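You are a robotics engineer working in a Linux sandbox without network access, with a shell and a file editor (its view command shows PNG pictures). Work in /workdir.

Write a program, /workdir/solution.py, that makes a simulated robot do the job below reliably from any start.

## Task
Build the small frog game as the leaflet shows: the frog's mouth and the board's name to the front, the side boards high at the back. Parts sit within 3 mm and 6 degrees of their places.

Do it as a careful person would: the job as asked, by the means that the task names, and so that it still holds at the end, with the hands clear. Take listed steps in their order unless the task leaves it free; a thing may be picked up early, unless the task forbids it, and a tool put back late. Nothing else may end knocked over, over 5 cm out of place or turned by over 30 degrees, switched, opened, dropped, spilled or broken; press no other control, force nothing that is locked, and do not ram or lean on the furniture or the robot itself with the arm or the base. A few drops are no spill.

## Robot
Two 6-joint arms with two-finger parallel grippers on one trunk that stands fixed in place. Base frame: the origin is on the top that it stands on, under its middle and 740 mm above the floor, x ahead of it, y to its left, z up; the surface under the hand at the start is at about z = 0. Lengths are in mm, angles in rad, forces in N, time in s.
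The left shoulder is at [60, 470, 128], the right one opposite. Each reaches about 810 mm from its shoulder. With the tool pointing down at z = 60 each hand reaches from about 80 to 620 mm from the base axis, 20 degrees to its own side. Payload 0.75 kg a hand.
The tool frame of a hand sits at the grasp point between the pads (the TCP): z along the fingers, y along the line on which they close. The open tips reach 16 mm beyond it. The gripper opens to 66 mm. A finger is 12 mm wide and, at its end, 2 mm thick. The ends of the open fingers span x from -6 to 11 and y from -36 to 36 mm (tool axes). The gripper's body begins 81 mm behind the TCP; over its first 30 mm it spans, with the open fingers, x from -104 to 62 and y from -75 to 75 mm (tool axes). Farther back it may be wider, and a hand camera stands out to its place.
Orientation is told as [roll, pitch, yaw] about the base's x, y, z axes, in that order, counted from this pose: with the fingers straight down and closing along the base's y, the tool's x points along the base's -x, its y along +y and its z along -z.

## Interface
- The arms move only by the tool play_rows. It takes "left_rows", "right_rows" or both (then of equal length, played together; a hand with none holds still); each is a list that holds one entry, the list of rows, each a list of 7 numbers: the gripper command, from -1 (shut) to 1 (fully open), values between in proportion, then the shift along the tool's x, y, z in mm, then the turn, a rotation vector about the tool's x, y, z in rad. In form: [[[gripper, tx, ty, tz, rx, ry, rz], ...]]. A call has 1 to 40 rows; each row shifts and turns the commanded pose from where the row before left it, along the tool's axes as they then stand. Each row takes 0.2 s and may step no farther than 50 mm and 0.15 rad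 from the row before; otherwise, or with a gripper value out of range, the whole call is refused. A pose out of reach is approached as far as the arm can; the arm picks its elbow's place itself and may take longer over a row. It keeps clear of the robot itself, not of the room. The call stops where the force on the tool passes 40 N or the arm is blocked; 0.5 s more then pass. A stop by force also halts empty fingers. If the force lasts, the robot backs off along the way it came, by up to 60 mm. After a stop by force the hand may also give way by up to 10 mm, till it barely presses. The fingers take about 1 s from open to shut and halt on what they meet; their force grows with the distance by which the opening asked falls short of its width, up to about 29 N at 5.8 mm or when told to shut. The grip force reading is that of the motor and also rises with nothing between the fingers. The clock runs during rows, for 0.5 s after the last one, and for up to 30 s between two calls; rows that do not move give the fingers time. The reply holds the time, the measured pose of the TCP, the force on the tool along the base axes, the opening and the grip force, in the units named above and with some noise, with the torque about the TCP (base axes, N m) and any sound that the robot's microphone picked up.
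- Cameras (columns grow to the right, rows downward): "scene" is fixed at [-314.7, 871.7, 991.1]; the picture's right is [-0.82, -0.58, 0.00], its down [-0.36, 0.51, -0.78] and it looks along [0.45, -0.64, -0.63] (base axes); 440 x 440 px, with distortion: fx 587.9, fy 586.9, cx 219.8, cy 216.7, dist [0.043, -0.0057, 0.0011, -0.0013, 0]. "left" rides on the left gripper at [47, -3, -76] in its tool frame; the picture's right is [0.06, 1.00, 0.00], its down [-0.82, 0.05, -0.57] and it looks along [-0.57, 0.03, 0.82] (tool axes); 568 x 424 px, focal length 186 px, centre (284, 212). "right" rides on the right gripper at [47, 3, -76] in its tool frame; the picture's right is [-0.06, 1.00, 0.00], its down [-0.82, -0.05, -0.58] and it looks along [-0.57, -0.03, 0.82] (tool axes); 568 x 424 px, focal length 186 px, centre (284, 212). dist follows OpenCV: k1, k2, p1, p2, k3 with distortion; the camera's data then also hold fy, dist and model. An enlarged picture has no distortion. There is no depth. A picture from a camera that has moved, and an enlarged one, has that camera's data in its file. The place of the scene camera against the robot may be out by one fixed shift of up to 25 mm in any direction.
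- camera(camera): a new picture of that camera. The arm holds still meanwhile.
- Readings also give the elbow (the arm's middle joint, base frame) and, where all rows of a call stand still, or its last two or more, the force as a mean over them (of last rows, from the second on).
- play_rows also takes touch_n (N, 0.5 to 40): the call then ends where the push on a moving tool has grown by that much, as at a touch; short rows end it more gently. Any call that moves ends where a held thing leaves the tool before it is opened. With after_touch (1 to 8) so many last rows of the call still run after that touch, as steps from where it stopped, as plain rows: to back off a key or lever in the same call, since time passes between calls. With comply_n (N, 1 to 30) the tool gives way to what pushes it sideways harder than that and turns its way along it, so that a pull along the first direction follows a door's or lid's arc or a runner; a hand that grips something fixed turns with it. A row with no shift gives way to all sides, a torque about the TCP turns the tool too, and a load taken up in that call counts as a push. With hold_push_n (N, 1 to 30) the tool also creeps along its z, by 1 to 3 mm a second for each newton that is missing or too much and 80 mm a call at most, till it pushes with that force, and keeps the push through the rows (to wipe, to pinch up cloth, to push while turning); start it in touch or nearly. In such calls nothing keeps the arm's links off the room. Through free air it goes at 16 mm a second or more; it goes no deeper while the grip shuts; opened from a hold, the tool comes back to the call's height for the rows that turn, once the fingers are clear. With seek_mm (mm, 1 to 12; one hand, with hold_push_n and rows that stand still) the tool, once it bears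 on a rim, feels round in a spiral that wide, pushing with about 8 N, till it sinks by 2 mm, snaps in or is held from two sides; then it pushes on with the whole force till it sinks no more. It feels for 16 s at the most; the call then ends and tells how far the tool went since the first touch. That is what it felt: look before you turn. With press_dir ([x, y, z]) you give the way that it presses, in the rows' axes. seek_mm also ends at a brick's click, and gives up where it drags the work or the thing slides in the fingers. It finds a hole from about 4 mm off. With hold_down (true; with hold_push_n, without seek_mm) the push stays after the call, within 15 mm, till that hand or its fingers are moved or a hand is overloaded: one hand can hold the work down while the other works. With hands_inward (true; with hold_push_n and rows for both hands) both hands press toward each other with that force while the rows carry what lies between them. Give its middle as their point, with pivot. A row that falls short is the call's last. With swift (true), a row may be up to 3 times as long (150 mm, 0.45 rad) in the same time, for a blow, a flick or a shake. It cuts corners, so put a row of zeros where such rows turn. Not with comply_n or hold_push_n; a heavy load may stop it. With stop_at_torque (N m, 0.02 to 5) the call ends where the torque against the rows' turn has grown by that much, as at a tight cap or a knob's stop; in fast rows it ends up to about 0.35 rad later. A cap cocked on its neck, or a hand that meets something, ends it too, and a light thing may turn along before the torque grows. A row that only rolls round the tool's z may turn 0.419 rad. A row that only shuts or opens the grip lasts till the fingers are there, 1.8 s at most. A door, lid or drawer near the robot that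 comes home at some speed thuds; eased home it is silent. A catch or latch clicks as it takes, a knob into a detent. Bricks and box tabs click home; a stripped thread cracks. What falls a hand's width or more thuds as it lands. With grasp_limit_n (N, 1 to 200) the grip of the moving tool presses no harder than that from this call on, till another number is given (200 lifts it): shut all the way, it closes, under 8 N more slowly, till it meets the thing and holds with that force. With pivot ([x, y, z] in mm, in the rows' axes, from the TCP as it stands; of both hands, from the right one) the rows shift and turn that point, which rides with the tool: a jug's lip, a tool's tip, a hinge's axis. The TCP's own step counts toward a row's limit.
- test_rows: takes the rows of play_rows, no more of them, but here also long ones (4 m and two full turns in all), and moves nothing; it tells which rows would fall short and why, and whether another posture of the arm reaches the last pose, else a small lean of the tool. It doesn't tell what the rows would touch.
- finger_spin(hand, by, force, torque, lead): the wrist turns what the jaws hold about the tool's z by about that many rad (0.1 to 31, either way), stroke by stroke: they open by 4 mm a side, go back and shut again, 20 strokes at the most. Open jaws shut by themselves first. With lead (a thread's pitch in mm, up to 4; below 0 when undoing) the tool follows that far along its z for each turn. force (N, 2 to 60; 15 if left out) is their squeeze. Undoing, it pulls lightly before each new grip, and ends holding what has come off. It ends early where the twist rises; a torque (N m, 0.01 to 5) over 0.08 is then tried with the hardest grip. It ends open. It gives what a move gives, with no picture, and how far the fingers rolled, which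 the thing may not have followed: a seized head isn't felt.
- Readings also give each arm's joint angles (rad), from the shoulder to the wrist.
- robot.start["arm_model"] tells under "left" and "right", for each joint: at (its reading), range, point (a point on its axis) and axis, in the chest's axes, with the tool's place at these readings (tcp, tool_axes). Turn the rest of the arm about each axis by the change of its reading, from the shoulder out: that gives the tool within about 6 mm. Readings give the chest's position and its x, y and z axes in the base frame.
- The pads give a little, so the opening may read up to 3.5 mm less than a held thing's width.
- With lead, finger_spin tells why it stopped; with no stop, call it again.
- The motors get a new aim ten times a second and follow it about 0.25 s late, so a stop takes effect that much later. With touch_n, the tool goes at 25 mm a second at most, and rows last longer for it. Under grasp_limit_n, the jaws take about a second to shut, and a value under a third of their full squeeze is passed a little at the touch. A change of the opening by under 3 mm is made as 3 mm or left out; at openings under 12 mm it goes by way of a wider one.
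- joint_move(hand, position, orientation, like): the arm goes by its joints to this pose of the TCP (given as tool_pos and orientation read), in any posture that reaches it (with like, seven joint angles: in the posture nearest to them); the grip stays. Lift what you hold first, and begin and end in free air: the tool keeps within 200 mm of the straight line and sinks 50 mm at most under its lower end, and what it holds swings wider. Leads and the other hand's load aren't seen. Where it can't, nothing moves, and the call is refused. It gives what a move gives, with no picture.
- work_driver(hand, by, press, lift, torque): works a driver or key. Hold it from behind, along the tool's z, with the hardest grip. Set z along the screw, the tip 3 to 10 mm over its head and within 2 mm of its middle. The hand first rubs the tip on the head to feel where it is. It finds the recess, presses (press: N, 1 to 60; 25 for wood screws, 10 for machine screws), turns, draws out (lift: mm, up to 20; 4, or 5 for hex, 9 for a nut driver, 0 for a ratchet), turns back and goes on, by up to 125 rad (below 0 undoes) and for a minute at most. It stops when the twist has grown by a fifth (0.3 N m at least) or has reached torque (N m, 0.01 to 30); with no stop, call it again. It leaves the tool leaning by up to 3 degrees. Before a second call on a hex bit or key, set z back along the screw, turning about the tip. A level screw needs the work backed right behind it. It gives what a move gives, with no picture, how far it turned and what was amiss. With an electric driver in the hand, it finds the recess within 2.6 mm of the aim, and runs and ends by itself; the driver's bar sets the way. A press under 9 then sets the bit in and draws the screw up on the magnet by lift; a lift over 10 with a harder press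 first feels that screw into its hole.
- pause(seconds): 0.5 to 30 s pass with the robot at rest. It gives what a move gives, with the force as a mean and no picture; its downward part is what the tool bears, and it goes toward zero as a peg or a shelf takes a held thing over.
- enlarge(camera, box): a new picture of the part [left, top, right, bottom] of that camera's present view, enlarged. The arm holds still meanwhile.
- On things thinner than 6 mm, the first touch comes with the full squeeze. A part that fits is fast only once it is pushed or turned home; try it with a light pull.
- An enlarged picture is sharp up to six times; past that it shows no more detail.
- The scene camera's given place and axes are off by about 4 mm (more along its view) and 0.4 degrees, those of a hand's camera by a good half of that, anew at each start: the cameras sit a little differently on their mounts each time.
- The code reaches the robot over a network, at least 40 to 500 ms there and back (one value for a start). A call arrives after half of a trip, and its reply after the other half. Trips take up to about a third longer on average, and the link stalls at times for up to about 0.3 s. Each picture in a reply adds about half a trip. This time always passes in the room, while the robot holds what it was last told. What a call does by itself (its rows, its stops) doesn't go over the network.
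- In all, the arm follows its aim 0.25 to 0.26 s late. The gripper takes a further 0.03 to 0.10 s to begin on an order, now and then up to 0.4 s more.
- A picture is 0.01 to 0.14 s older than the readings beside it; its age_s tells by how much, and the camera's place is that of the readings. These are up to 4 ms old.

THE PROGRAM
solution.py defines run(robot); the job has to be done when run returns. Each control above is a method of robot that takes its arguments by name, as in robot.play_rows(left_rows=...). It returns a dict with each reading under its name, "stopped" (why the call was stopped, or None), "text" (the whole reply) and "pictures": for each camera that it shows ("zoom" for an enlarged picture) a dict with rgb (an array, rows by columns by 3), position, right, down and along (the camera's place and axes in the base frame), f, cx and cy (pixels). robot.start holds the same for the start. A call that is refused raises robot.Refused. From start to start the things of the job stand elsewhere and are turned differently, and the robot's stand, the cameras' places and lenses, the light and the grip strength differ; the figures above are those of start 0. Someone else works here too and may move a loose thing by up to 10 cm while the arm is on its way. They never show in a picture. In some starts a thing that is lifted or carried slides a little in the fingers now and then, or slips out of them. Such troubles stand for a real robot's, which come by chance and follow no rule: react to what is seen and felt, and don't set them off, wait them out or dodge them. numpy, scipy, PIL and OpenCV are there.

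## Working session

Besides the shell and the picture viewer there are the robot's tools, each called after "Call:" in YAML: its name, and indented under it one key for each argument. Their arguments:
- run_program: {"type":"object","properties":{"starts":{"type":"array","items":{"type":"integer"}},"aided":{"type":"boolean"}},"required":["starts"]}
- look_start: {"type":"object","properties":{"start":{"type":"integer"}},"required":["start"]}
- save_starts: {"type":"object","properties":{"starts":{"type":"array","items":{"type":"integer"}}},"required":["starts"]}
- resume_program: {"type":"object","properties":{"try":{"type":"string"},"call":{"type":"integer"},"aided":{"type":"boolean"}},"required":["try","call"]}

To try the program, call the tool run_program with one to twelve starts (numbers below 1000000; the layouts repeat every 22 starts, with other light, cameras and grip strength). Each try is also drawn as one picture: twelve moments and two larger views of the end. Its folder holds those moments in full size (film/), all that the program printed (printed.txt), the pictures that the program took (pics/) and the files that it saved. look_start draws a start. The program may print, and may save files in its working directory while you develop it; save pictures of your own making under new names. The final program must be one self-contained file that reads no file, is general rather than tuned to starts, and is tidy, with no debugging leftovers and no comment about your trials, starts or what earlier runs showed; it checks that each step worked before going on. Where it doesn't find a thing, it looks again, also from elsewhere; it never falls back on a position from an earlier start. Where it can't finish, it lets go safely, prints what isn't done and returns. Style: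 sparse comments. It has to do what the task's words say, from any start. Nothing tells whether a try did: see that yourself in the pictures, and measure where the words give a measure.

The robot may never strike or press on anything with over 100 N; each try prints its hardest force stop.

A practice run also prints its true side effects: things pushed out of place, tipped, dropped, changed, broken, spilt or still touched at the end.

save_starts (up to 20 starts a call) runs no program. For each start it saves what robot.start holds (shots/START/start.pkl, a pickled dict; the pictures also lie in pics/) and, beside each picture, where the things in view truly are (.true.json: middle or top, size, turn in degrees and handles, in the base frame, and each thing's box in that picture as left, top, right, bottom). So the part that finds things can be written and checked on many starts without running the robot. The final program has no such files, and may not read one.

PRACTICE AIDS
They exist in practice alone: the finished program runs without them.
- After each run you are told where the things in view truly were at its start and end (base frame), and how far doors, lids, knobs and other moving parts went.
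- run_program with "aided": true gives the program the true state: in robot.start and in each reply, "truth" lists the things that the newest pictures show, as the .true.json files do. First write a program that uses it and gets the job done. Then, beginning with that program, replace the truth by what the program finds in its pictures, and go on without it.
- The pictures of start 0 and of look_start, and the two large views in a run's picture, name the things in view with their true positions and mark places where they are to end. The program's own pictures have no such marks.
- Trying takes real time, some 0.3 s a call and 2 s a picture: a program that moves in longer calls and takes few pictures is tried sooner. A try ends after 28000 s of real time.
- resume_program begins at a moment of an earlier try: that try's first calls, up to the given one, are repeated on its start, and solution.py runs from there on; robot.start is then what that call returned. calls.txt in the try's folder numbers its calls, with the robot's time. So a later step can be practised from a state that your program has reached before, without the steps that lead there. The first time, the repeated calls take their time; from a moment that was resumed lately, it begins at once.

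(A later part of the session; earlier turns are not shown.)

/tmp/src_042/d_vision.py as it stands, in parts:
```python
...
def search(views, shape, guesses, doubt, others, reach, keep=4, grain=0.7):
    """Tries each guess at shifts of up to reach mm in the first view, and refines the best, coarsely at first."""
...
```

```bash
cd /workdir; f(){ echo "=== $1"; grep -E "lower|circle|sight_held|BLOCKED|PLAN" runs/042_start$1/log.txt | awk -F'[][]' -v a=$2 -v b=$3 '$2>=a && $2<=b' | sed -E 's/\| vs truth/|/; s/ +/ /g' | cut -c1-150; }; f 72 400 437; f 75 420 457; f 79 455 489; f 83 450 488
```

```text
=== 72
[400] circle 15 at [-0.3 -0.4 16.4] [-0.3 0.4 0.2] F [ 4.4 -3.4 0.8] w 4.9
[401] lower 3 at [-1.2 -0.7 8.2] [-0.4 0.6 -0. ] F [-0.2 -0.9 0.2] w 4.9
[403] #135 sight_held side board share 0.92 n 215 moved [8.1 1.2 1.4] [ 0.6 0.1 -0.1] | [3.5 0.4 2.5] [ 0.2 0.8 -0.9]
[404] lower 3 at [ 3. -1.2 37.1] [-0.3 0.2 0.1] F [-4.1 4.3 -1.8] w 4.9
[405] circle 3 at [ 4.9 -2.5 15.7] [-0.1 -0. 0.1] F [ 1.7 -0.6 0.6] w 4.9
[406] lower 3 at [ 5.5 -2.6 7.3] [-0.2 -0. 0.2] F [-1. 4.3 3.3] w 4.9
[408] #136 sight_held side board share 0.87 n 222 moved [-1.2 0.4 3.8] [ 0.1 3.5 -0.1] | [ 1.4 -0.4 7.1] [-0.1 3.5 -0.6]
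[409] lower 3 at [ 4. -1. 36.6] [-0.4 0.5 0.2] F [-3.1 4.4 -1. ] w 4.9
[410] circle 3 at [ 3.8 -0.8 15.8] [ 0.1 0.3 -0. ] F [ 3.2 -4.1 0.4] w 4.9
[411] lower 3 at [ 4.2 -0.4 7.5] [-0.4 0.3 0. ] F [0.4 0.7 0.7] w 4.9
[413] #137 sight_held side board share 0.89 n 229 moved [1.9 0.1 0.3] [0. 0.3 0.3] | [ 4.5 -1. 2.8] [-0.3 0.5 -0.5]
[414] lower 3 at [ 5.8 0.6 30.7] [ 0.1 -0.1 -0.1] F [-2.1 2.4 -2.5] w 4.9
[415] circle 3 at [ 5.4 -0.3 16.9] [-0.1 0.5 -0. ] F [ 3.5 -3.7 0.4] w 4.9
[416] lower 3 at [ 5.6 -0.4 7.3] [-0.4 0.3 0. ] F [-0.2 1.2 0.9] w 4.9
[418] #138 sight_held side board share 0.88 n 228 moved [0.2 0.2 0.1] [-0.2 0.2 -0.2] | [ 4.2 -0.9 2.4] [-0.6 0.5 -1. ]
[419] lower 3 at [ 8. 0.7 33.6] [-0.2 0.1 -0.2] F [-1.1 0. -2.2] w 4.9
[420] circle 3 at [ 7.6 0.1 15.1] [-0.1 0.3 -0. ] F [ 4.4 -4.7 -0.3] w 4.9
[421] lower 3 at [7.2 0.1 7.5] [-0.2 0.6 -0. ] F [0.3 0.1 0.6] w 4.9
[423] #139 sight_held side board share 0.85 n 228 moved [-0.1 -0.2 -0.6] [-0.3 -0. 0.1] | [ 2.4 -0.9 1.8] [-0.5 0.5 -0.8]
[424] lower 3 at [ 8.2 0.6 34.2] [-0. 0.5 -0.1] F [ 1.1 -1. -3. ] w 4.9
[425] circle 3 at [ 6.8 0.2 21.9] [-0.6 1.1 -0.2] F [ 4.9 -5.5 2.4] w 4.9
[426] lower 3 at [ 6.8 0. 12.4] [-0.5 1.3 -0.1] F [ 3.1 -4.1 3.2] w 4.9
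[428] #140 sight_held side board share 0.91 n 225 moved [-0.3 0.7 0.9] [-0.1 0.5 -0.1] | [ 1.5 -1. 4.3] [-0.7 1.9 -1. ]
[429] lower 3 at [ 9. 0.6 32.5] [-0.1 0.7 -0.3] F [ 0.1 -1.6 -4.9] w 4.9
[430] circle 3 at [ 8.1 0.4 21.1] [-0.5 1.2 -0.4] F [ 5. -7.1 3.7] w 4.9
[431] lower 3 at [ 7.1 0.2 13.1] [-0.7 1.7 -0.2] F [ 3.1 -4.8 4.5] w 4.9
[433] #141 sight_held side board share 1.00 n 212 moved [-5.9 -0.5 2.2] [-0.6 3.1 0.1] | [-5.7 -1.4 8.5] [-1.2 4.8 -1. ]
[434] lower 3 at [ 7.6 0.4 38.6] [-0.6 1.8 -0.4] F [ 0.2 -3.4 -4. ] w 4.9
[435] circle 3 at [ 5.7 0.9 30. ] [-1.3 2.6 -0.7] F [ 7.6 -11.9 7.5] w 4.9
[436] lower 3 at [ 3.9 0.3 20.5] [-1.2 2.9 -0.3] F [ 5.1 -9.6 7. ] w 4.9
[436] BLOCKED
=== 75
[420] circle 15 at [ 0.3 1.2 19.6] [ 0.6 -0.2 -0.1] F [-5.5 -2.6 4.5] w 5.0
[422] #121 sight_held side board share 0.75 n 139 moved [2.1 0.3 0.4] [-0.5 -1.2 -1.1] | [-3.7 -1.8 2. ] [ 0.1 -1.4 -0. ]
[422] #122 sight_held side board share 0.90 n 129 moved [ 5.3 -3.7 5.3] [ 1.3 -0.9 -1.2] | [-0.5 -5.5 -3.2] [ 1.8 -1.1 -0.1]
[423] lower 15 at [ 1.5 -2.1 32.8] [ 0.2 -0.2 -0.3] F [ 2.7 -0.8 -3.5] w 5.0
[424] circle 15 at [ 2.7 -2.6 16.6] [ 0.3 -0.5 -0.9] F [-1.8 -4. 2.2] w 5.0
[425] lower 15 at [ 2.6 -2.5 16.3] [ 0. -0.4 -0.3] F [ 2.8 -1.6 1.7] w 5.0
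[426] lower 3 at [ 2.6 -0.8 9.4] [ 0.6 -0.4 -0.7] F [ 0. -1.9 7.5] w 5.3
[428] #123 sight_held side board share 0.89 n 122 moved [3.7 0.2 1.4] [ 0.3 -5.2 -0.8] | [ 2.3 -5.7 5.8] [ 0.9 -5.6 -0.3]
[429] lower 3 at [ 1. -3.5 32.7] [ 0.1 -0.3 -1. ] F [ 2.3 0.4 -4. ] w 5.0
[430] circle 3 at [ 2.2 -2.6 16.6] [ 0.3 -0.6 -0.8] F [1.4 1.1 3.9] w 5.3
[431] lower 3 at [ 2.3 -1.8 10. ] [ 0.4 -0.5 -1. ] F [ 0.2 -2.3 8.4] w 5.3
[433] #124 sight_held side board share 0.88 n 116 moved [4. 0.5 1.1] [ 0.4 -4.7 -0.3] | [ 2.3 -5.5 5. ] [ 0.8 -5.2 -0.1]
[434] lower 3 at [ 0.8 -3.6 33.9] [ 0.3 -0.8 -1. ] F [ 2.3 -0.8 -3.9] w 5.0
[435] circle 3 at [ 2.2 -3.4 16.7] [ 0.5 -0.8 -1. ] F [ 2.4 -0.9 6.2] w 5.0
[436] lower 3 at [ 2.5 -2.4 10.1] [ 0.8 -0.9 -1.2] F [ 1.7 -2.4 9.8] w 5.3
[438] #125 sight_held side board share 0.90 n 112 moved [3.6 0.5 1.3] [ 0.2 -4.3 0.2] | [ 2. -5.2 5.4] [ 0.9 -5.3 -0.8]
[439] lower 3 at [-0.2 -3.5 34.7] [ 0.2 -0.9 -1.1] F [ 2.7 -0.1 -3.8] w 5.0
[440] circle 3 at [ 2.3 -4. 17.6] [ 0.6 -1. -1.2] F [ 3.5 -0.6 4.7] w 5.0
[441] lower 3 at [ 2.4 -2.9 10.6] [ 0.9 -1.4 -1.4] F [ 2.7 -1.1 8.9] w 5.0
[443] #126 sight_held side board share 0.89 n 107 moved [3.8 0.6 1.3] [ 0.2 -3.4 0.6] | [ 2. -5.6 5.1] [ 1. -4.8 -0.6]
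[444] lower 3 at [-1.1 -2.9 33.7] [ 0.2 -1.1 -0.8] F [ 5.7 -1. -3.3] w 5.0
[445] circle 3 at [ 1.8 -3.6 18.9] [ 0.4 -1.5 -1.1] F [5.7 1. 2.8] w 5.0
[446] lower 3 at [ 2.1 -2.7 13.2] [ 1. -1.8 -1. ] F [ 2.8 -2. 10.3] w 5.0
[448] #127 sight_held side board share 0.88 n 103 moved [3.8 0.5 0.4] [ 0.1 -2.2 0.1] | [ 1.7 -5.4 3.7] [ 1.1 -4. -0.7]
[449] lower 3 at [-0.9 -3.5 33.8] [ 0. -1.7 -0.8] F [ 5.9 -0.3 -3.1] w 5.0
[450] circle 3 at [ 1.8 -4.6 19. ] [ 0.6 -1.6 -1.2] F [6.4 0.1 4.7] w 5.0
[451] lower 3 at [ 2. -3.5 14.8] [ 1. -2. -1.6] F [ 4.3 -2.2 11.1] w 5.0
[453] #128 sight_held side board share 0.82 n 116 moved [ 3.3 0.7 -0.3] [0.2 0.7 0.7] | [ 0.2 -5.1 -1.3] [ 1.2 -1.3 -0.6]
[454] lower 3 at [-1. -5.2 34.5] [ 0.1 -1.2 -1.8] F [ 7. -1.1 -3. ] w 5.0
[455] circle 3 at [ 1.6 -4.8 19.1] [ 0.7 -1.8 -1.5] F [8.2 1. 4.6] w 5.0
[456] lower 3 at [ 2.1 -4.1 11.4] [ 0.7 -1.9 -1.4] F [ 6.9 -0.7 11.3] w 5.0
[456] BLOCKED
=== 79
[455] #131 sight_held side board share 0.93 n 170 moved [ 0.8 -0.5 1.5] [ 0.8 1.1 -0.3] | [ 0.8 -4.6 2.1] [ 0.5 0.8 -0.1]
[456] lower 15 at [-2.3 -1.2 34.3] [ 0.5 0.4 -0.6] F [-0.6 -0.3 -2.8] w 5.0
[457] circle 15 at [-2.7 -1.6 20.2] [-0.1 -0.2 -0.8] F [ 2.2 -3.1 4.2] w 5.0
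[458] lower 15 at [-2.6 -1.5 20.2] [-0.1 -0.2 -0.8] F [-6.9 4.8 -0.8] w 5.0
[460] #132 sight_held side board share 0.92 n 168 moved [-0.3 -1.3 1.5] [ 0.3 1.4 -0.4] | [-0.6 -4.9 2.6] [ 0.2 1.2 -0.5]
[461] lower 15 at [-2.5 -1.5 34.4] [ 0.5 0.6 -0.9] F [-1.8 -0.7 -1.2] w 5.0
[462] circle 15 at [-3.2 -2.9 20.8] [-0. 0.3 -1.4] F [-0.7 -1.3 5.7] w 5.0
[463] lower 15 at [-3.4 -2.8 19.3] [ 0.2 0.4 -1.1] F [-5.5 2.9 3.5] w 5.0
[465] #133 sight_held side board share 0.93 n 169 moved [ 0.4 -0.8 2.5] [ 0.1 2.4 -0.4] | [-0.6 -4.7 5.8] [0.3 2.8 0.3]
[466] lower 15 at [-3.1 -1.2 27.9] [ 1. 1.8 -1.1] F [-0.6 -1.7 -4. ] w 5.0
[467] circle 15 at [-2.4 -2.7 20. ] [-0.2 0.3 -1.4] F [ 0.9 -1.4 4.1] w 5.0
[468] lower 15 at [-2.3 -2.8 19.8] [-0.1 0.3 -1.2] F [-9.7 4.3 0. ] w 5.0
[470] #134 sight_held side board share 0.92 n 165 moved [-1.2 -1.1 3.5] [ 0.2 3.5 -0.3] | [-2.2 -4. 7.3] [0.1 3.8 0.3]
[471] lower 15 at [-3.3 -0.5 28.3] [ 1. 2. -1.1] F [-1.2 -0.4 -4. ] w 5.0
[472] circle 15 at [-2.8 -2.4 21.5] [ 0.3 0.8 -1.6] F [-3.2 0.1 2.1] w 5.0
[473] lower 15 at [-2.7 -2.6 21.4] [ 0.1 0.8 -1.5] F [-13.3 7.8 2.7] w 5.0
[475] #135 sight_held side board share 0.92 n 170 moved [ 4.2 -2.2 3.9] [-0.2 2.9 0. ] | [ 2.8 -4.8 7.2] [-0.1 3.7 0.3]
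[476] lower 15 at [ 1.5 -0.6 30.5] [ 0.3 1.3 -0.8] F [-0.6 -2.4 -0.9] w 5.0
[477] circle 15 at [ 1.5 -2.5 21.7] [ 0.1 0.3 -1.5] F [-1.5 -1.6 2.6] w 5.0
[478] lower 15 at [ 1.5 -2.8 21.7] [ 0.1 0.4 -1.4] F [-8.5 6.4 3.6] w 5.0
[480] #136 sight_held side board share 0.84 n 187 moved [ 2.5 -2.2 3.5] [-0.4 2.8 0. ] | [ 5.2 -5. 7.2] [-0.3 3.2 -0.6]
[481] lower 15 at [ 4.2 -0.9 31. ] [ 0.7 1.3 -0.7] F [-0.8 -2.7 -2. ] w 5.0
[482] circle 15 at [ 3.9 -3. 22.4] [ 0.1 0.1 -1.3] F [-3.1 1. 1.8] w 5.0
[483] lower 15 at [ 4.1 -2.9 21.5] [ 0.1 0.2 -1.3] F [-7. 4. 3.5] w 5.0
[485] #137 sight_held side board share 0.85 n 194 moved [ 2.1 -2.2 2.8] [-0.5 2.8 0. ] | [ 7.5 -6. 7.3] [-0.4 3. -0.5]
[486] lower 15 at [ 6. -1.3 30.7] [ 0.4 1.3 -1. ] F [-2.1 -2.3 -2.2] w 5.0
[487] circle 15 at [ 6.3 -3.7 23. ] [-0. -0.1 -1.3] F [-2.6 -0.8 3.3] w 5.0
[488] lower 15 at [ 6.3 -3.5 21.6] [-0.1 -0.1 -1.2] F [-4.1 2.1 4.9] w 5.0
[488] BLOCKED
=== 83
[450] #138 sight_held side board share 0.77 n 277 moved [-0.1 -0.1 -0.7] [-1.4 0.1 0.1] | [-0.9 9.6 -1.7] [-1.7 0.7 0.5]
[450] #139 sight_held side board share 0.78 n 277 moved [-0.2 -0.2 9.3] [-1.3 0.1 0.1] | [-0.9 9.6 -1.7] [-1.6 0.7 0.5]
[450] #140 sight_held side board share 0.53 n 280 moved [ 0.2 -0. -0.7] [-0.4 -0.1 -0. ] | [-1. 9.7 -1.8] [ -1.2 0.2 -179.6]
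[453] circle 63 at [ 0.6 -0.3 68.1] [ 0.1 -0.6 0.3] F [ 2.4 -1.1 3. ] w 4.9
[454] circle 63 at [-0.5 -0.8 62.8] [ 0.2 -0.5 0.2] F [ 1.5 -0.1 1.5] w 4.9
[455] lower 51 at [-0.5 -0.4 54.2] [ 0.4 -0.4 0. ] F [ 0.2 -0.6 1.1] w 4.9
[457] #141 sight_held side board share 0.88 n 233 moved [-2.2 1.1 -1.2] [ 0.6 0.9 -0.4] | [-1. 11.5 -3. ] [1. 0.6 0.9]
[458] lower 39 at [-0.3 -0.4 43.6] [ 0.6 -0.4 -0.2] F [ 1.3 -0.9 2.5] w 4.9
[459] circle 39 at [-0.7 -0.3 42.4] [ 0.4 -0.5 -0.1] F [-2.7 3.1 -1.7] w 4.9
[460] lower 27 at [-0.1 1.1 33. ] [ 0.8 -0.8 0.1] F [ 0.8 -1.2 2.1] w 4.9
[461] circle 27 at [ 0.2 -0.2 29.8] [ 0.5 -0.5 -0.2] F [-1.6 2.4 -1. ] w 4.9
[462] circle 15 at [ 0.3 0.9 23.2] [ 0.9 -0.8 0.2] F [1.9 0.3 4.3] w 5.1
[464] #142 sight_held side board share 0.91 n 191 moved [-2.1 1.3 -2.3] [ 0.7 1.1 -1.3] | [-1.2 12.1 -4.1] [1.6 0.4 0.2]
[465] lower 15 at [ 0.4 1.1 30.2] [ 0.5 0.2 -0.2] F [-0.9 2.9 -2.1] w 5.1
[466] circle 15 at [ 0.4 2.8 22.4] [ 1. -0.6 0. ] F [1.1 2.8 4.1] w 5.1
[467] lower 15 at [ 0.5 2.6 22.4] [ 0.8 -0.6 0. ] F [-2.3 4.3 0. ] w 5.1
[469] #143 sight_held side board share 0.91 n 197 moved [-1.4 1.2 0.7] [ 0.5 -0.3 0. ] | [-0.4 11.8 -2. ] [ 1.3 -0.8 0.2]
[470] lower 15 at [-0.9 1.6 32.3] [ 0.5 -0. -0.1] F [-1.2 2.2 -2.3] w 5.1
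[471] circle 15 at [-0. 2.1 21.7] [ 1.2 -0.8 -0.1] F [1.3 0. 2.1] w 5.1
[472] lower 15 at [-0. 1.7 21.2] [ 0.8 -0.5 -0.1] F [-0.8 3.4 -0.3] w 5.1
[474] #144 sight_held side board share 0.93 n 194 moved [-1.4 1.5 0.4] [ 0.2 -0.2 -0.3] | [-0.1 10.9 -2.5] [ 1.1 -0.7 0.9]
[475] lower 15 at [-2. 1.1 33.8] [ 0.9 -0.3 -0.1] F [ 1.9 -0.8 -2.9] w 5.1
[476] circle 15 at [-0.7 1.5 22.3] [ 1.1 -0.8 -0.4] F [1.8 1.4 3.9] w 5.1
[477] lower 15 at [-0.7 1.6 22.1] [ 1. -0.7 -0.3] F [-1.7 2.4 0.6] w 5.1
[479] #145 sight_held side board share 0.92 n 195 moved [-0.6 1. 0.5] [ 0.2 -1.2 -0.3] | [ 0.1 11.3 0.6] [ 1.2 -1.9 0.6]
[480] lower 15 at [-2.6 1.9 32.8] [ 0.6 -0.4 0. ] F [ 0.2 1.5 -2.7] w 5.1
[481] circle 15 at [-1.1 0.9 22.8] [ 1.4 -1.2 -0.3] F [ 4.3 -3.4 4.4] w 5.2
[482] lower 15 at [-1.1 1.1 22.5] [ 1.2 -1.1 -0.1] F [-0.1 -2. -1.5] w 5.2
[484] #146 sight_held side board share 0.91 n 187 moved [-0.4 1.2 0.7] [ 0.7 -1.4 -0.6] | [ 0.8 10.9 1.3] [ 1.9 -2.4 0.5]
[485] lower 15 at [-3.8 1.8 38.6] [ 1.1 -0.7 -0.1] F [-0.4 1.4 -1.3] w 5.2
[486] circle 15 at [-0.8 0.5 25.1] [ 1.5 -1.6 -0.4] F [ 3.2 -3.1 4.2] w 5.3
[487] lower 15 at [-0.6 1.2 24.4] [ 1.2 -1.2 -0.2] F [-2.3 -1.4 0. ] w 5.3
[487] BLOCKED
```

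```bash
cd /workdir; f(){ echo "=== $1"; grep -vE "grip|tile" runs/042_start$1/log.txt | awk -F'[][]' -v a=$2 -v b=$3 '$2>=a && $2<=b' | sed -E 's/\| vs truth/|/; s/ +/ /g' | cut -c1-150; }; f 82 222 238; f 82 650 678; f 66 100 124; f 77 140 162
```

```text
=== 82
[222] travel left [ 101.7 -157.1 106.5] off [ 1.3 -1.7 -2.6] [ 0. 0.1 -0. ]
[223] #76 sight_standing post share 0.94 n 281 moved [ 1.4 -0.6 0.7] [-0.1 -0.3 -0.3] | [ 0.9 1.1 -1. ] [ 0. -0.2 0.3]
[225] settle 1.0/2.0
[226] settle 0.4/1.5
[230] travel left [168.7 214.5 172.6] off [ 3.5 -0.4 -6.2] [-1. -0.5 -1.5]
[231] #77 sight_box box share 0.98 n 273 moved [0.3 0. 0.4] [ 0.2 -0.2 0. ] | [-2.1 2.9 0.4] [ 0.2 -0.2 0.3]
[232] #78 sight_held post share 0.94 n 129 moved [1.6 0.7 0.5] [-0.4 -0.9 -0.6] | [0.5 3.9 0.5] [0.3 1.1 0.2]
[233] settle 0.9/2.0
[234] #79 sight_box box share 0.98 n 196 moved [ 0.2 -0. 0. ] [ 0. -0. 0.] | [-2.5 2.8 0. ] [ 0. -0. 0.4]
[235] #80 sight_held post share 0.93 n 130 moved [ 0.1 0.1 -0.1] [ 0. -0. 0.] | [1.6 2.9 0. ] [ 0. -0.3 0.1]
[237] settle 1.0/1.0
[238] lower 11 at [-1.3 -4.2 17.6] [-1. 0.5 -0.2] F [-1.9 1.4 13.1] w 24.8
=== 82
[650] ADMIT post share 0.74 n 193 fill 0.85 [ 92.1 -98. 0.2] | [-0.4 0.8 0.2] [ 0.1 0.2 -0.8]
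[650] PLAN post right from [ 92.1 -98. 0.2] to [436.5 -45.1 70. ] tilt 15 cost 3.5 t 1571
[651] travel right [ 81.9 -115.3 111.2] off [ 0.6 -0.8 -1. ] [-0.2 0.2 -0.1]
[652] #201 sight_standing post share 0.89 n 131 moved [ 0.4 0.3 -0.4] [ 0.1 -0.2 0.7] | [ 0. 1.1 -0.3] [ 0.2 0. -0.1]
[654] settle 0.8/2.0
[655] settle 0.6/1.5
[659] travel right [436.2 -48.1 160.6] off [-0.9 1.6 4.6] [ 0. -1. 0.7]
[660] #202 sight_box box share 0.95 n 41 moved [ 0.2 -0.1 -0.3] [-0.4 0.1 -0. ] | [-2.4 1.8 -0.3] [-0.4 0.1 0.3]
[661] #203 sight_held post share 0.92 n 139 moved [-0.5 -0.9 1. ] [ 0.1 -0.2 0.5] | [ 2.5 2.4 -0. ] [0.2 0.8 0.1]
[663] settle 3.5/2.0
[664] #204 sight_box box share 0.95 n 42 moved [ 0.1 -0. -0. ] [-0.4 -0. 0. ] | [-2.4 1.9 -0. ] [-0.4 -0. 0.3]
[665] #205 sight_held post share 0.90 n 133 moved [ 0.2 -0.1 0.1] [-0.1 0. 0. ] | [3.1 0.9 0.5] [-0.7 -0.9 0.1]
[669] settle 3.1/1.0
[670] lower 11 at [-0.3 -5.1 28.2] [-0.9 -1.3 -0.4] F [-1.5 -8.3 34.9] w 24.8
[671] circle 11 at [-0.6 -4. 28.3] [-0.7 -1. -0.5] F [ 0.4 -2.9 20. ] w 24.8
[672] circle 11 at [-1. -3.7 28.3] [-0.9 -0.8 -0.5] F [ 0.9 -1.9 20.5] w 24.8
[673] circle 11 at [-0.8 -3.2 28.4] [-1. -0.9 -0.8] F [ 2. -3.7 21.5] w 24.8
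[674] circle 11 at [-1.1 -2.5 28.2] [-1.2 -0.9 -1.1] F [ 1.4 -3.1 21.4] w 24.8
[675] circle 11 at [-0.8 -2.1 28.3] [-1.2 -1. -1.1] F [ 2. -3.4 21.6] w 24.8
[676] circle 11 at [-0.4 -1.1 28.2] [-1.2 -1. -1. ] F [ 1. -3.5 23. ] w 24.8
[677] circle 11 at [-1. -0. 28.1] [-1.2 -0.9 -1.1] F [ 2. -3.2 23.2] w 24.8
[677] BLOCKED
[678] TROUBLE the post won't go in t 1656
=== 66
[100] travel right [246.3 73.7 139.1] off [-3.5 -2.9 2.3] [-0. -0.4 -0.6]
[101] #41 sight_box box share 0.99 n 289 moved [ 0.4 -0.2 -0.3] [-0. -0. 0.1] | [-0.5 3.4 -0.3] [-0. -0. 0.5]
[102] #42 sight_held frog share 0.84 n 245 moved [-0.7 0.3 -1.3] [ 0.2 -0.3 0.2] | [-0.6 1.8 -0.2] [-0.2 -0.2 1.2]
[104] settle 1.1/2.0
[105] #43 sight_box box share 0.99 n 279 moved [ 0.1 -0.1 -0.3] [-0. 0. -0.] | [-0.4 2.9 -0.3] [-0. 0. 0.3]
[106] #44 sight_held frog share 0.82 n 242 moved [-0.1 0. -0.1] [-0.3 -0.1 -0. ] | [-0.1 1.3 0.7] [-0.7 0. 0.1]
[109] settle 0.7/1.0
[110] lower 4.5 at [ 0.4 0.5 11.2] [0.3 0.1 0.3] F [0. 0.8 1.1] w 34.4
[111] circle 4.5 at [-0.6 -0. 13.6] [0.4 0.6 0.3] F [-1.5 -1.7 -5. ] w 34.0
[112] circle 4.5 at [-0.9 -0.5 9.3] [0.1 0.5 0.3] F [-2.1 -1. -3.1] w 33.6
[113] circle 4.5 at [-1.2 0.5 11.2] [0.5 1. 0.2] F [-1. 1.3 -1.3] w 33.6
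[114] circle 4.5 at [-0.7 -0. 10.8] [ 0.4 0.9 -0. ] F [-1.2 0.9 0.9] w 33.6
[115] circle 4.5 at [-0.4 -0.5 10.3] [ 0.5 0.9 -0. ] F [-0.1 2.3 -0.8] w 33.6
[116] circle 4.5 at [-0.2 1.3 10.5] [0.5 1.1 0.1] F [-1.1 -2.9 -0.2] w 33.2
[117] circle 4.5 at [ 0.4 -0.3 9.6] [0.5 0.9 0.1] F [-0.8 0. 0. ] w 33.2
[117] BLOCKED
[118] TROUBLE the frog won't go in t 346
[121] PLAN frog right from [260.8 74.8 89.9] to [261.6 75.4 70. ] tilt 16 cost 9.3 t 349
[122] travel right [245.5 72.3 140.7] off [ 2. 0.1 -9.6] [ 0.9 0.3 -0.2]
[123] #45 sight_box box share 0.99 n 293 moved [ 0.4 -0.2 -0. ] [ 0. -0. 0.1] | [-0.1 2.6 -0. ] [ 0. -0. 0.4]
[124] #46 sight_held frog share 0.82 n 256 moved [0.3 4.9 2.8] [ 8.6 -0.4 -0.2] | [-1.2 6.4 5.1] [8.8 0.7 0.5]
[124] TROUBLE the frog has shifted in the hand t 350
=== 77
[140] settle 1.7/2.0
[141] settle 0.4/1.5
[145] travel left [351.4 24. 139.7] off [ 0.2 -1.2 -5. ] [-0.5 -0.2 -0.1]
[146] #58 sight_box box share 0.98 n 297 moved [ 0.3 0. -0.3] [0.2 0.1 0. ] | [ 3.3 5.9 -0.3] [0.2 0.1 0.1]
[147] #59 sight_held frog share 0.85 n 239 moved [-0.8 -0.8 0.6] [ 0.2 0.2 -0.2] | [ 3.3 3.5 -0.2] [-0.2 -0.3 -0.2]
[148] settle 0.4/2.0
[149] #60 sight_box box share 0.99 n 291 moved [-0.2 0.2 -0. ] [0.2 0.1 0. ] | [ 2.7 6. -0. ] [0.2 0.1 0. ]
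[150] #61 sight_held frog share 0.84 n 238 moved [-0.1 -0.1 -0.1] [-0.1 -0. -0.1] | [2.7 3.6 0.3] [-0.2 -0.1 -0. ]
[153] settle 0.7/1.0
[154] lower 4.5 at [0.6 1. 9.7] [ 0.1 -0.3 0.3] F [-1.6 -1.2 8.8] w 32.7
[155] circle 4.5 at [ 1.5 -0. 9.9] [ 0.5 -0.3 -0.4] F [-2.6 5.2 -0.9] w 32.4
[156] circle 4.5 at [ 1.7 -0.4 9.7] [ 0.7 -0.6 -0.5] F [-1.8 5. 0.1] w 32.4
[157] circle 4.5 at [ 1. -0.4 9.5] [ 0.6 -0.7 -0.3] F [-3.4 4.7 1.2] w 32.4
[158] circle 4.5 at [ 1. -0.2 9.2] [ 0.5 -1. -0.2] F [-2.8 4.1 2.6] w 32.4
[159] circle 4.5 at [0.1 0.2 9.2] [ 0.7 -0.8 0.1] F [-3.6 4.8 3.1] w 32.4
[160] circle 4.5 at [ 1.4 -0.4 8.9] [ 0.7 -1.1 -0.2] F [-2.4 3.3 2.4] w 32.4
[161] circle 4.5 at [-0.8 -0.1 8.8] [ 0.6 -0.7 0. ] F [-4.3 5. 2.4] w 32.4
[161] BLOCKED
[162] TROUBLE the frog won't go in t 487
```

```bash
cd /workdir; f(){ echo "=== $1"; grep -vE "grip|tile" runs/042_start$1/log.txt | awk -F'[][]' -v a=$2 -v b=$3 '$2>=a && $2<=b' | sed -E 's/\| vs truth/|/; s/ +/ /g' | cut -c1-150; }; f 73 303 360; f 75 236 256;  f 77 440 545 | grep -vE "travel|settle|sight_box"
```

```text
=== 73
[303] lead post share 0.91 n 251 fill 0.80 [ 350.6 -372.8 12.7] | [38.6 2.7 12.7] [ -2.4 -90.1 3.2]
[303] lead post share 0.91 n 251 fill 0.80 [ 350.6 -372.8 12.7] | [-38.6 -2.7 12.7] [ 2.4 90.1 3.2]
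[304] travel right [ 366.7 -323.9 110.6] off [-2.9 -1. -2.2] [ 0.2 -0.8 0.1]
[305] ADMIT post share 0.89 n 406 fill 0.84 [ 393.1 -430. 13.7] | [-32.7 3.2 13.7] [-0.3 89.5 0.3]
[305] PLAN post right from [ 450.3 -319.8 0.5] to [223.9 161.6 70. ] tilt 41 cost 6.5 t 628
[306] travel right [ 441.6 -366.8 96.1] off [-3.5 -2.6 1.8] [ 0.4 -0.3 0. ]
[307] #105 sight_standing post share 0.98 n 248 moved [-0.1 3.9 -0.6] [ 0.3 0.2 -0.5] | [ 0.9 4.9 -0.1] [-0.1 -0.3 -0.2]
[309] settle 1.0/2.0
[310] settle 0.5/1.5
[313] travel right [224.1 159.3 160.8] off [-1.3 -0.3 1.2] [ 0.3 -0.3 0.1]
[314] #106 sight_box box share 1.00 n 34 moved [ 0. -0.1 0. ] [-0. -0. -0.] | [-0.7 -4.4 0. ] [-0. -0. -0.3]
[315] #107 sight_held post share 0.84 n 134 moved [-1.6 -0.7 1.3] [ 0. -0.4 -0.4] | [0.3 4.6 0. ] [ 0.2 -0. 0.5]
[316] settle 0.9/2.0
[317] #108 sight_box box share 1.00 n 29 moved [ 0. -0.3 0.1] [-0. -0. -0.] | [-0.7 -4.7 0.1] [-0. -0. -0.3]
[317] TROUBLE the box isn't where it was t 655
[322] travel right [ 290.1 -470. 270. ] off [ 3.3 1.7 -4.9] [ 0.2 -0.9 0.1]
[323] travel left [234.5 58. 344. ] off [4.9 2.5 4.6] [-0.6 0.8 0.3]
[324] #109 sweep box share 0.83 n 552 moved [188.7 144.7 0.6] [ 0.1 0.2 -87.1] | [-0.9 -4.2 0.6] [-0.1 0.2 -0.1]
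[324] #110 find_box box share 0.83 n 552 moved [ 0. -0. 0.] [0. 0. 0.] | [-0.9 -4.2 0.6] [-0.1 0.2 -0.1]
[325] #111 sight_box box share 0.93 n 440 moved [ 0.1 -0.2 1. ] [0. 0.5 0.1] | [-0.8 -4.4 1. ] [ 0. 0.5 -0.1]
[325] PLAN post right from [ 313.6 -467.8 243.5] to [223.5 161.9 70. ] tilt 1 cost 9.3 t 672
[326] travel left [290.1 470. 270. ] off [-7.2 -1. -7.9] [-0.2 -0.9 0.2]
[328] travel right [222.9 161.7 159.3] off [-7.3 4.9 8.5] [-0.1 -0.6 -0.2]
[329] #112 sight_box box share 1.00 n 32 moved [0. 0.1 0. ] [ 0. -0. -0.1] | [-1.1 -4.4 0. ] [ 0. -0. -0.3]
[330] #113 sight_held post share 0.86 n 134 moved [ 0.1 -0.1 0.2] [-0.2 -0. -0. ] | [-0.2 4. 0.7] [-0.4 0.6 -0.2]
[332] settle 2.5/2.0
[333] #114 sight_box box share 1.00 n 29 moved [ 0. -0.1 0. ] [-0. -0. -0.] | [-1.1 -4.5 0. ] [-0. -0. -0.3]
[333] TROUBLE the box isn't where it was t 695
[338] travel right [ 290.1 -470. 270. ] off [ 6.4 3.2 -5.6] [-0.4 -1.6 -0.3]
[339] travel left [234.5 58. 344. ] off [-3.6 6.7 4.9] [-0.8 0.4 -0.2]
[340] #115 sweep box share 0.85 n 584 moved [188.6 144.6 0.3] [ -0.1 0.2 -87.1] | [-0.8 -4.3 0.3] [-0.2 0. -0.1]
[340] #116 find_box box share 0.85 n 584 moved [ 0. -0. 0.] [-0. 0. 0.] | [-0.8 -4.3 0.3] [-0.2 0.1 -0.1]
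[341] #117 sight_box box share 0.93 n 476 moved [-0.4 -0.1 -0. ] [-0.1 -0.2 -0. ] | [-1.3 -4.4 -0. ] [-0.1 -0.2 -0.2]
[341] PLAN post right from [ 310.8 -465.8 244.4] to [223.7 162. 70. ] tilt 2 cost 15.3 t 713
[342] travel left [290.1 470. 270. ] off [-5.9 -0.6 -7.4] [-0.3 -1. 0.1]
[344] travel right [223.1 161.8 159.3] off [-6. 13.4 5.9] [-0.6 -0.3 0.3]
[345] #118 sight_box box share 1.00 n 21 moved [ 0. -0.2 0. ] [-0. -0. -0.1] | [-1.2 -4.5 0. ] [-0. -0. -0.2]
[345] TROUBLE the box isn't where it was t 732
[350] travel right [ 290.1 -470. 270. ] off [ 4.1 4.2 -2. ] [ 0.3 -0.4 -0.2]
[351] travel left [234.5 58. 344. ] off [0.8 5.7 4.7] [-0.8 0.6 0.2]
[352] #119 sweep box share 0.84 n 578 moved [188.9 144.9 0.3] [ -0. 0.1 -87.1] | [-1.1 -4.1 0.3] [-0.1 0.1 -0.1]
[352] #120 find_box box share 0.84 n 578 moved [0. 0. 0.] [-0. 0. 0.] | [-1.1 -4.1 0.3] [-0.1 0.1 -0.1]
[353] #121 sight_box box share 0.95 n 469 moved [ 0.3 -0.4 0.6] [-0.2 0.4 -0. ] | [-0.9 -4.5 0.6] [-0.2 0.4 -0.1]
[353] PLAN post right from [ 312.5 -465.2 240.3] to [235.6 42.3 70. ] tilt 1 cost 11.8 stop lean 0 t 750
[354] travel left [290.1 470. 270. ] off [-5.8 -2.1 -8.5] [-0.3 -0.7 0.2]
[355] travel right [235.5 42.9 141.3] off [-3.3 0.1 10.6] [-1.1 -1.1 -1.1]
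[356] #122 sight_box box share 0.99 n 236 moved [0.3 0.3 0.1] [ 0.1 -0.1 -0.1] | [-0.7 -4. 0.1] [ 0.1 -0.1 -0.3]
[357] #123 sight_held post share 0.95 n 113 moved [ 5. -0.2 -1.8] [-0.4 -6.1 -0.1] | [-1. -1.5 1.1] [-2. -5. 0.2]
[358] settle 1.8/2.0
[359] #124 sight_box box share 0.97 n 159 moved [ 0.1 -0.3 -0.2] [ 0.1 0. -0. ] | [-0.7 -4.5 -0.2] [ 0.1 0. -0.3]
[360] #125 sight_held post share 0.89 n 116 moved [-0.5 -0.1 0.3] [0. 0.4 0. ] | [-4.5 -0.6 0.6] [-0.5 0.5 -0.4]
=== 75
[236] settle 1.4/2.0
[237] settle 1.1/1.5
[240] travel right [241.6 125.3 159.6] off [-2.9 0.2 2.3] [ 0.2 -1. 0.5]
[241] #76 sight_box box share 1.00 n 34 moved [0. 0.1 0. ] [ 0. -0. -0.2] | [ 1.4 -2.7 0. ] [ 0. -0. 0.1]
[242] #77 sight_held post share 0.93 n 143 moved [-0.4 -0.8 0.1] [-0.1 0.1 -0.6] | [-3.2 -1.3 -0. ] [-1. 0.6 -0.4]
[243] settle 1.5/2.0
[244] #78 sight_box box share 1.00 n 29 moved [ 0. -0.2 0. ] [-0. -0. -0.1] | [ 1.4 -3.1 0. ] [-0. -0. 0.1]
[244] TROUBLE the box isn't where it was t 559
[249] travel right [ 290.1 -469.9 270. ] off [ 2.6 1.6 -2.9] [-0.2 -0.9 -0.1]
[250] travel left [235.1 57.5 343.9] off [ 1.6 -3.2 7.5] [-0.7 0.5 0.2]
[251] #79 sweep box share 0.81 n 505 moved [195.4 100.1 0.6] [ 0.1 0.3 -91.7] | [ 0.9 -2.6 0.6] [-0.1 0.2 0.3]
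[251] #80 find_box box share 0.81 n 505 moved [ 0. -0. 0.] [-0. 0. 0.] | [ 1. -2.6 0.6] [-0.1 0.2 0.3]
[252] #81 sight_box box share 0.96 n 387 moved [-0.3 0.1 0. ] [ 0.1 -0.2 -0.1] | [ 0.6 -2.5 0. ] [ 0.1 -0.2 0.2]
[252] PLAN post right from [ 314.8 -468.5 241.5] to [242. 127.1 70. ] tilt 1 cost 9.6 t 577
[253] travel left [290.1 470.1 270. ] off [ 3.4 -1. -3.8] [-0.2 -1.1 0.4]
[255] travel right [242.3 126.9 159.6] off [-5.2 3.6 8.5] [ 0.2 -1. 0.2]
[256] #82 sight_box box share 1.00 n 32 moved [ 0. -0.2 0. ] [-0. -0. -0.] | [ 0.7 -2.7 0. ] [-0. -0. 0.1]
=== 77
[441] #138 sight_held name board share 0.89 n 282 moved [-2.9 1.1 1.5] [-0.1 0.4 0.3] | [3.3 5.5 2.6] [0. 1. 0.2]
[446] #140 sight_held name board share 0.85 n 320 moved [ 0. 0.6 -0. ] [0.4 0.1 0.1] | [3.6 6. 0.2] [ 0.4 0.3 -0.2]
[451] circle 63 at [ 0.6 -1.3 69.4] [ 0.1 -0.3 0. ] F [ 1.1 -0.8 -0.9] w 5.1
[452] circle 63 at [-0.4 -1. 61.4] [-0.1 -0.1 0.2] F [-2.2 1.1 -2. ] w 5.1
[453] lower 51 at [ 0.1 0.6 55.8] [ 0.4 -0.2 -0. ] F [ 4.1 -2.7 1. ] w 5.1
[454] circle 51 at [ 0.8 -0.3 56.9] [ 0.4 -0.4 -0.1] F [-3.8 2.8 -2.8] w 5.1
[455] circle 51 at [ 0.1 0.3 52. ] [ 0.3 -0.4 0.2] F [-3.5 1.1 -3.1] w 5.1
[457] #141 sight_held name board share 0.90 n 321 moved [ 0.6 1. -1. ] [0.3 1.5 0.1] | [2.8 6.9 2. ] [ 0.7 1.1 -0. ]
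[458] lower 39 at [ 0.2 -0. 46.8] [ 0.3 -0.4 0.1] F [ 3. -1.6 0.1] w 5.1
[459] circle 39 at [ 1. 0.3 44. ] [ 0.5 -0.5 0.2] F [-5. 2.8 -2.3] w 5.1
[460] circle 39 at [-2.2 1.6 40.6] [ 0.6 -0.2 0.3] F [-2.3 2.3 -1.6] w 5.1
[461] lower 27 at [-1.3 1.1 33.3] [ 0.5 -0.4 0.3] F [ 0.7 -1.3 0.3] w 5.1
[462] circle 27 at [-0.3 -0.1 31.6] [ 0.5 -0.5 0.2] F [-3.9 3.6 -2.5] w 5.1
[463] circle 27 at [-0.6 -0.6 28. ] [ 0.1 -0.4 0.2] F [-2.5 2.2 -1.6] w 5.1
[464] circle 15 at [-0.2 -0.9 19.5] [ 0.3 -0.3 0.2] F [0.4 0.1 0.5] w 5.1
[466] #142 sight_held name board share 0.94 n 275 moved [ 0.1 1.4 -1.9] [ 0.5 2.1 -0. ] | [3. 7.1 3.6] [ 0.8 1.8 -0.2]
[467] lower 15 at [ 1.6 0.2 33.5] [0.4 0. 0.1] F [ 0.9 -0.3 -2.4] w 5.1
[468] circle 15 at [ 0.9 0.5 18.1] [ 0.6 -0.4 0. ] F [ 1.6 -1.7 0. ] w 5.1
[469] lower 15 at [ 0.8 -0.1 21.2] [ 0.5 -0.2 0.1] F [-3.8 3. -2.7] w 5.1
[469] BLOCKED
[470] TROUBLE the name board won't go in t 1234
[473] PLAN name board left from [473.2 24.4 154.1] to [473.6 25. 70. ] tilt 31 cost 8.0 t 1238
[480] #145 sight_held name board share 0.85 n 292 moved [-1.5 -1. 0.7] [-0.6 0.6 -0.1] | [4. 5.3 1.6] [ 0.3 0.2 -0.5]
[484] #147 sight_held name board share 0.89 n 348 moved [ 0.1 1.1 -0.3] [0.6 0.1 0.2] | [4.1 6.9 1.1] [ 0.6 0.4 -0.1]
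[488] circle 63 at [-0.2 -2.4 66. ] [-0.4 0.2 0. ] F [ 0.6 1.4 -0.9] w 5.1
[489] circle 63 at [ 0.5 -0.4 60.6] [-0.2 -0.2 0.1] F [ 1.7 -1.2 -0.2] w 5.1
[490] lower 51 at [ 0.2 -0.2 54.3] [-0.1 0. 0.1] F [ 3.1 -2.9 0.1] w 5.1
[492] #148 sight_held name board share 0.91 n 325 moved [2.4 0.9 0.1] [ 0.1 -0. 0.1] | [4.7 6.5 0.4] [ 0. -0. -0.2]
[493] lower 39 at [-0.8 0.3 42. ] [-0.1 0.1 -0. ] F [ 3.1 -3.2 0.1] w 5.1
[494] lower 27 at [ 0.1 0.5 29.9] [ 0.1 -0.1 0. ] F [0.4 1.2 1.2] w 5.1
[495] circle 15 at [-0.2 0.4 17.7] [ 0. -0.1 0.3] F [-0.4 0.1 0. ] w 5.1
[496] lower 3 at [0.2 0.6 8.3] [ 0.1 -0.3 0.1] F [ 0.4 -0.5 0.3] w 5.1
[498] #149 sight_held name board share 0.89 n 256 moved [ 2.7 1. -0.3] [ 0.4 0.5 -0.1] | [5.1 6.3 0.1] [ 0.4 0.1 -0.4]
[499] lower 3 at [ 0.1 1.6 31.2] [-0.2 0.4 0.2] F [-0.3 0.2 -2.6] w 5.1
[500] circle 3 at [ 1.2 1.5 16.3] [ 0.1 -0.3 0.3] F [ 1.4 -0.2 -0.1] w 5.1
[501] lower 3 at [1.1 1.6 8.6] [ 0.2 -0.1 0.2] F [0.3 0.9 0.7] w 5.1
[503] #150 sight_held name board share 0.91 n 257 moved [1.6 0.1 0.1] [-0.1 0.4 -0.1] | [4.9 6.4 0.7] [ 0.1 0.2 -0.2]
[504] lower 3 at [ 2.3 1.5 31.3] [-0.4 0.2 0.3] F [ 0.3 0.6 -2.6] w 5.1
[505] circle 3 at [ 2. 2.1 17.4] [ 0.2 -0.3 0.2] F [0.1 0.9 0.9] w 5.1
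[506] lower 3 at [2. 1.6 8.6] [ 0.1 -0.1 0.1] F [0.6 0.7 2.1] w 5.1
[508] #151 sight_held name board share 0.89 n 254 moved [ 0.9 0.5 -1.2] [-0.1 1.1 -0. ] | [4. 6.9 1.4] [ 0.1 0.9 -0.3]
[509] lower 3 at [ 3. 1.2 28.3] [-0.6 0.5 0.3] F [-0.4 0.4 -3.3] w 5.1
[510] circle 3 at [ 3.7 0.9 15.5] [-0.1 -0.1 0. ] F [-2.7 3.1 -0.4] w 5.1
[511] lower 3 at [3.5 2.7 9.8] [ 0.1 -0.3 0.2] F [-0.9 2.7 3. ] w 5.1
[513] #152 sight_held name board share 0.92 n 254 moved [-1. 0.3 -1.7] [-0. 2.2 -0.1] | [3.6 6.8 4.1] [ 0.1 1.9 -0.3]
[514] lower 3 at [ 4.5 3.3 29.5] [-0.1 0.5 0.3] F [ 2.8 -0.8 -1.5] w 5.1
[515] circle 3 at [ 4.7 2.2 15.5] [-0.2 -0. 0.3] F [1. 1.2 0.6] w 5.1
[516] lower 3 at [4.2 3.3 9.3] [ 0.1 -0.2 0.3] F [-1.7 4.5 4.1] w 5.1
[518] #153 sight_held name board share 0.93 n 241 moved [-2.5 -0. -2.3] [-0.3 3.2 -0.3] | [1.9 6.1 7. ] [-0.2 3. -0.3]
[519] lower 3 at [ 4.6 2.9 27.8] [-0.5 0.7 -0.1] F [ 0.7 0.1 -2.4] w 5.1
[520] circle 3 at [ 5.7 3. 16.8] [ 0.1 -0.1 0.2] F [-0.7 3. 1.4] w 5.1
[521] lower 3 at [ 5.1 3.8 13.2] [ 0. -0.5 0.4] F [-2.2 6.4 6.1] w 5.1
[523] #154 sight_held name board share 0.94 n 249 moved [-3.4 -0.3 -3.8] [-0.8 4. -0.4] | [0.8 5.3 8.4] [-0.8 3.5 -0.4]
[524] lower 3 at [ 7.1 2.1 25.5] [-0.2 0.9 -0.2] F [ 3.4 0.9 -1.1] w 5.1
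[525] circle 3 at [ 7.5 3.7 20.6] [ 0.2 -0.3 0.2] F [-0.9 5.6 6.1] w 5.4
[526] lower 3 at [ 5.7 5. 15. ] [ 0.3 -0.7 0.5] F [-4.9 9.5 8.3] w 5.4
[528] #155 sight_held name board share 0.95 n 254 moved [-4.1 -1.6 -3.4] [-1.4 4.8 -0.6] | [-0.2 5.3 10.6] [-1.1 4.2 -0.5]
[529] lower 3 at [ 8. 1.7 25.2] [-0.5 1. -0.2] F [ 3.5 1. -1.8] w 5.4
[530] circle 3 at [ 8.8 3.9 22.9] [ 0.1 -0.4 0. ] F [-2.1 8.1 6.2] w 5.4
[531] lower 3 at [ 7.5 5.2 18.7] [-0. -0.8 0.4] F [-7. 12.4 9.2] w 5.7
[531] BLOCKED
[532] TROUBLE the name board won't go in t 1367
[535] PLAN name board left from [475.7 16.1 150.2] to [473.8 24.9 70. ] tilt 48 cost 1.9 t 1371
[542] #158 sight_held name board share 0.87 n 337 moved [-11.1 2.7 -5.8] [1.5 8.4 1.5] | [-3.4 7.3 18.2] [1.7 8.1 0.2]
[542] TROUBLE the name board has shifted in the hand t 1383
[545] PLAN name board left from [479. 37.9 167.8] to [320. 60. 200.] tilt 47 cost 21.0 handover t 1389
```

```bash
cd /workdir; grep -E "name board|SCAN" runs/042_start77/log.txt | grep -v sight_ | head -30 | cut -c1-150; python - <<'E'
import re,glob,numpy as np
# lateral offset at the end of each successful small-part insertion
res={}
for f in glob.glob('/workdir/runs/0[34][2468]_start*/log.txt'):
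    kind=None; last=None
    for l in open(f):
        if ' PLAN ' in l: kind=re.search(r'PLAN (.*?) (left|right)',l).group(1); last=None
        m=re.search(r'(lower|circle) (\S+) at \[([^\]]*)\]',l)
        if m: last=(float(m.group(2)),np.array(m.group(3).split(),float))
        if 'BLOCKED' in l: last=None
        if ' grip ' in l and last and last[0]==-4: res.setdefault(kind,[]).append((np.hypot(*last[1][:2]),last[1][2],f.split('/')[-2])); last=None
for k,v in res.items():
    a=np.array([x[:2] for x in v]); print(k,len(v),'lat',np.percentile(a[:,0],[50,90,97]).round(1),sorted([(round(float(x[0]),1),x[2]) for x in v])[-3:],'z',np.percentile(a[:,1],[0,50,100]).round(1))
E
```

```text
[25] SCAN [355.9  24.1  70. ] ['frog', 'mill stand', 'paddle wheel', 'bridge', 'bridge', 'post', 'post', 'post', 'post', 'name board', 'side board', '
[43]     lead name board share 0.56 n 126 fill 0.60 [293.4 353.9   5.3] | vs truth [-2.6  0.7 -0.7] [  -0.1    0.2 -179.2]
[45]     lead name board share 0.90 n 297 fill 0.57 [303.5 351.    5.9] | vs truth [ 7.6 -1.6 -0.1] [ 0.8 -0.1  0.4]
[45]     lead name board share 0.90 n 297 fill 0.57 [303.5 351.    5.8] | vs truth [ 7.6 -1.6 -0.2] [ 0.8 -0.1  0.4]
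[45]     lead name board share 0.90 n 297 fill 0.57 [303.5 351.    5.8] | vs truth [ 7.6 -1.6 -0.2] [   0.2    1.2 -179.6]
[45]     lead name board share 0.90 n 297 fill 0.57 [303.5 351.    5.8] | vs truth [ 7.6 -1.6 -0.2] [ 0.8 -0.1  0.4]
[47]     lead name board share 0.62 n 297 fill 0.59 [304.5 351.4   5.8] | vs truth [ 8.6 -1.2 -0.2] [  -0.     1.5 -179.7]
[47]     lead name board share 0.90 n 298 fill 0.59 [303.7 351.    6.1] | vs truth [ 7.7 -1.6  0.1] [   0.1    1.3 -179.6]
[47]     lead name board share 0.91 n 298 fill 0.59 [303.7 351.    6.1] | vs truth [ 7.7 -1.6  0.1] [ 0.8 -0.1  0.4]
[47]     lead name board share 0.91 n 298 fill 0.59 [303.7 351.    6.1] | vs truth [ 7.7 -1.6  0.1] [ 0.8 -0.1  0.4]
[55]     lead name board share 0.80 n 58 fill 0.73 [294.8 370.2   6. ] | vs truth [-2.1 17.1 -0. ] [-0.  -0.   0.9]
[55]     lead name board share 0.82 n 64 fill 0.64 [297.6 361.8   6. ] | vs truth [ 1.1  8.8 -0. ] [ -0.1  -0.1 179.9]
[55]     lead name board share 0.82 n 64 fill 0.64 [297.6 361.8   6. ] | vs truth [ 1.1  8.9 -0. ] [ -0.1  -0.1 180. ]
[57]     lead name board share 0.59 n 91 fill 0.50 [300.2 349.6   5.8] | vs truth [ 4.3 -3.2 -0.2] [   0.     0.7 -179.2]
[61]     lead name board share 0.66 n 163 fill 0.47 [306.4 350.    5.8] | vs truth [10.6 -2.4 -0.2] [  -0.     0.5 -179.9]
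[61]     lead name board share 0.81 n 168 fill 0.48 [303.4 350.4   5.8] | vs truth [ 7.5 -2.2 -0.2] [ 0.4 -0.2  0.3]
[65]     lead name board share 0.72 n 94 fill 0.62 [267.  351.4   6. ] | vs truth [-28.9  -3.1  -0. ] [0.4 0.1 1.3]
[65]     lead name board share 0.74 n 94 fill 0.62 [267.  351.4   6. ] | vs truth [-28.8  -3.1   0. ] [0.4 0.1 1.3]
[67]     lead name board share 0.55 n 297 fill 0.88 [317.7 349.1   5.4] | vs truth [21.8 -2.8 -0.6] [  -0.4    0.2 -177.7]
[67]     lead name board share 0.51 n 298 fill 0.92 [301.9 346.    6. ] | vs truth [ 6.2 -6.7 -0. ] [   1.6   -1.1 -177.9]
[69]     lead name board share 0.55 n 297 fill 0.80 [323.7 348.5   5.7] | vs truth [27.9 -3.1 -0.3] [-0.2  0.1  1.8]
[69]     lead name board share 0.50 n 279 fill 0.84 [301.9 346.1   5.5] | vs truth [ 6.3 -6.5 -0.5] [   0.7   -1.  -178.1]
[73]     lead name board share 0.71 n 181 fill 0.83 [329.  349.4   6. ] | vs truth [33.1 -1.8 -0. ] [  -0.    0. -178.]
[73]     lead name board share 0.75 n 192 fill 0.87 [323.1 348.2   5.7] | vs truth [27.3 -3.4 -0.3] [-0.6  0.   1.4]
[75]     lead name board share 0.71 n 218 fill 0.87 [273.4 352.    6. ] | vs truth [-22.5  -2.1  -0. ] [ -0.3  -0.1 176.5]
[75]     lead name board share 0.53 n 298 fill 0.90 [316.  349.6   5.6] | vs truth [20.2 -2.4 -0.4] [0.4 0.4 2. ]
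[111] TROUBLE not found: name board t 353
[404] SCAN [355.7  23.9  70. ] ['name board']
[424]     lead name board share 0.81 n 162 fill 0.63 [305.  352.2   6.6] | vs truth [ 9.1 -0.3  0.6] [ 1.6 -2.9 -1.3]
[424]     lead name board share 0.71 n 164 fill 0.61 [307.4 350.4   5.8] | vs truth [11.5 -2.  -0.2] [ 0.4  0.  -0.8]
frog 36 lat [1.4 2.5 2.6] [(2.6, '042_start69'), (2.6, '042_start77'), (4.1, '042_start85')] z [-3.1  0.   2.8]
mill stand 36 lat [1.2 1.8 2. ] [(1.9, '038_start23'), (2.0, '036_start27'), (2.4, '042_start77')] z [-0.7  0.2  3.3]
paddle wheel 36 lat [1.2 2.1 2.4] [(2.2, '042_start73'), (2.4, '036_start32'), (2.6, '038_start48')] z [-0.6  0.4  2.9]
bridge 70 lat [1.2 2.1 2.5] [(2.5, '038_start36'), (3.9, '036_start29'), (4.0, '036_start40')] z [-2.   0.1  3.6]
post 141 lat [1.3 2.1 2.8] [(2.9, '036_start35'), (4.8, '042_start82'), (8.3, '042_start82')] z [-9.1  0.1  3.8]
name board 34 lat [1.3 2.7 4.1] [(3.7, '042_start73'), (4.0, '038_start39'), (4.2, '042_start79')] z [-1.   0.2  3.5]
side board 67 lat [0.9 2.1 2.6] [(2.5, '042_start69'), (3.6, '042_start75'), (3.7, '042_start83')] z [-1.   0.2  1.8]
```

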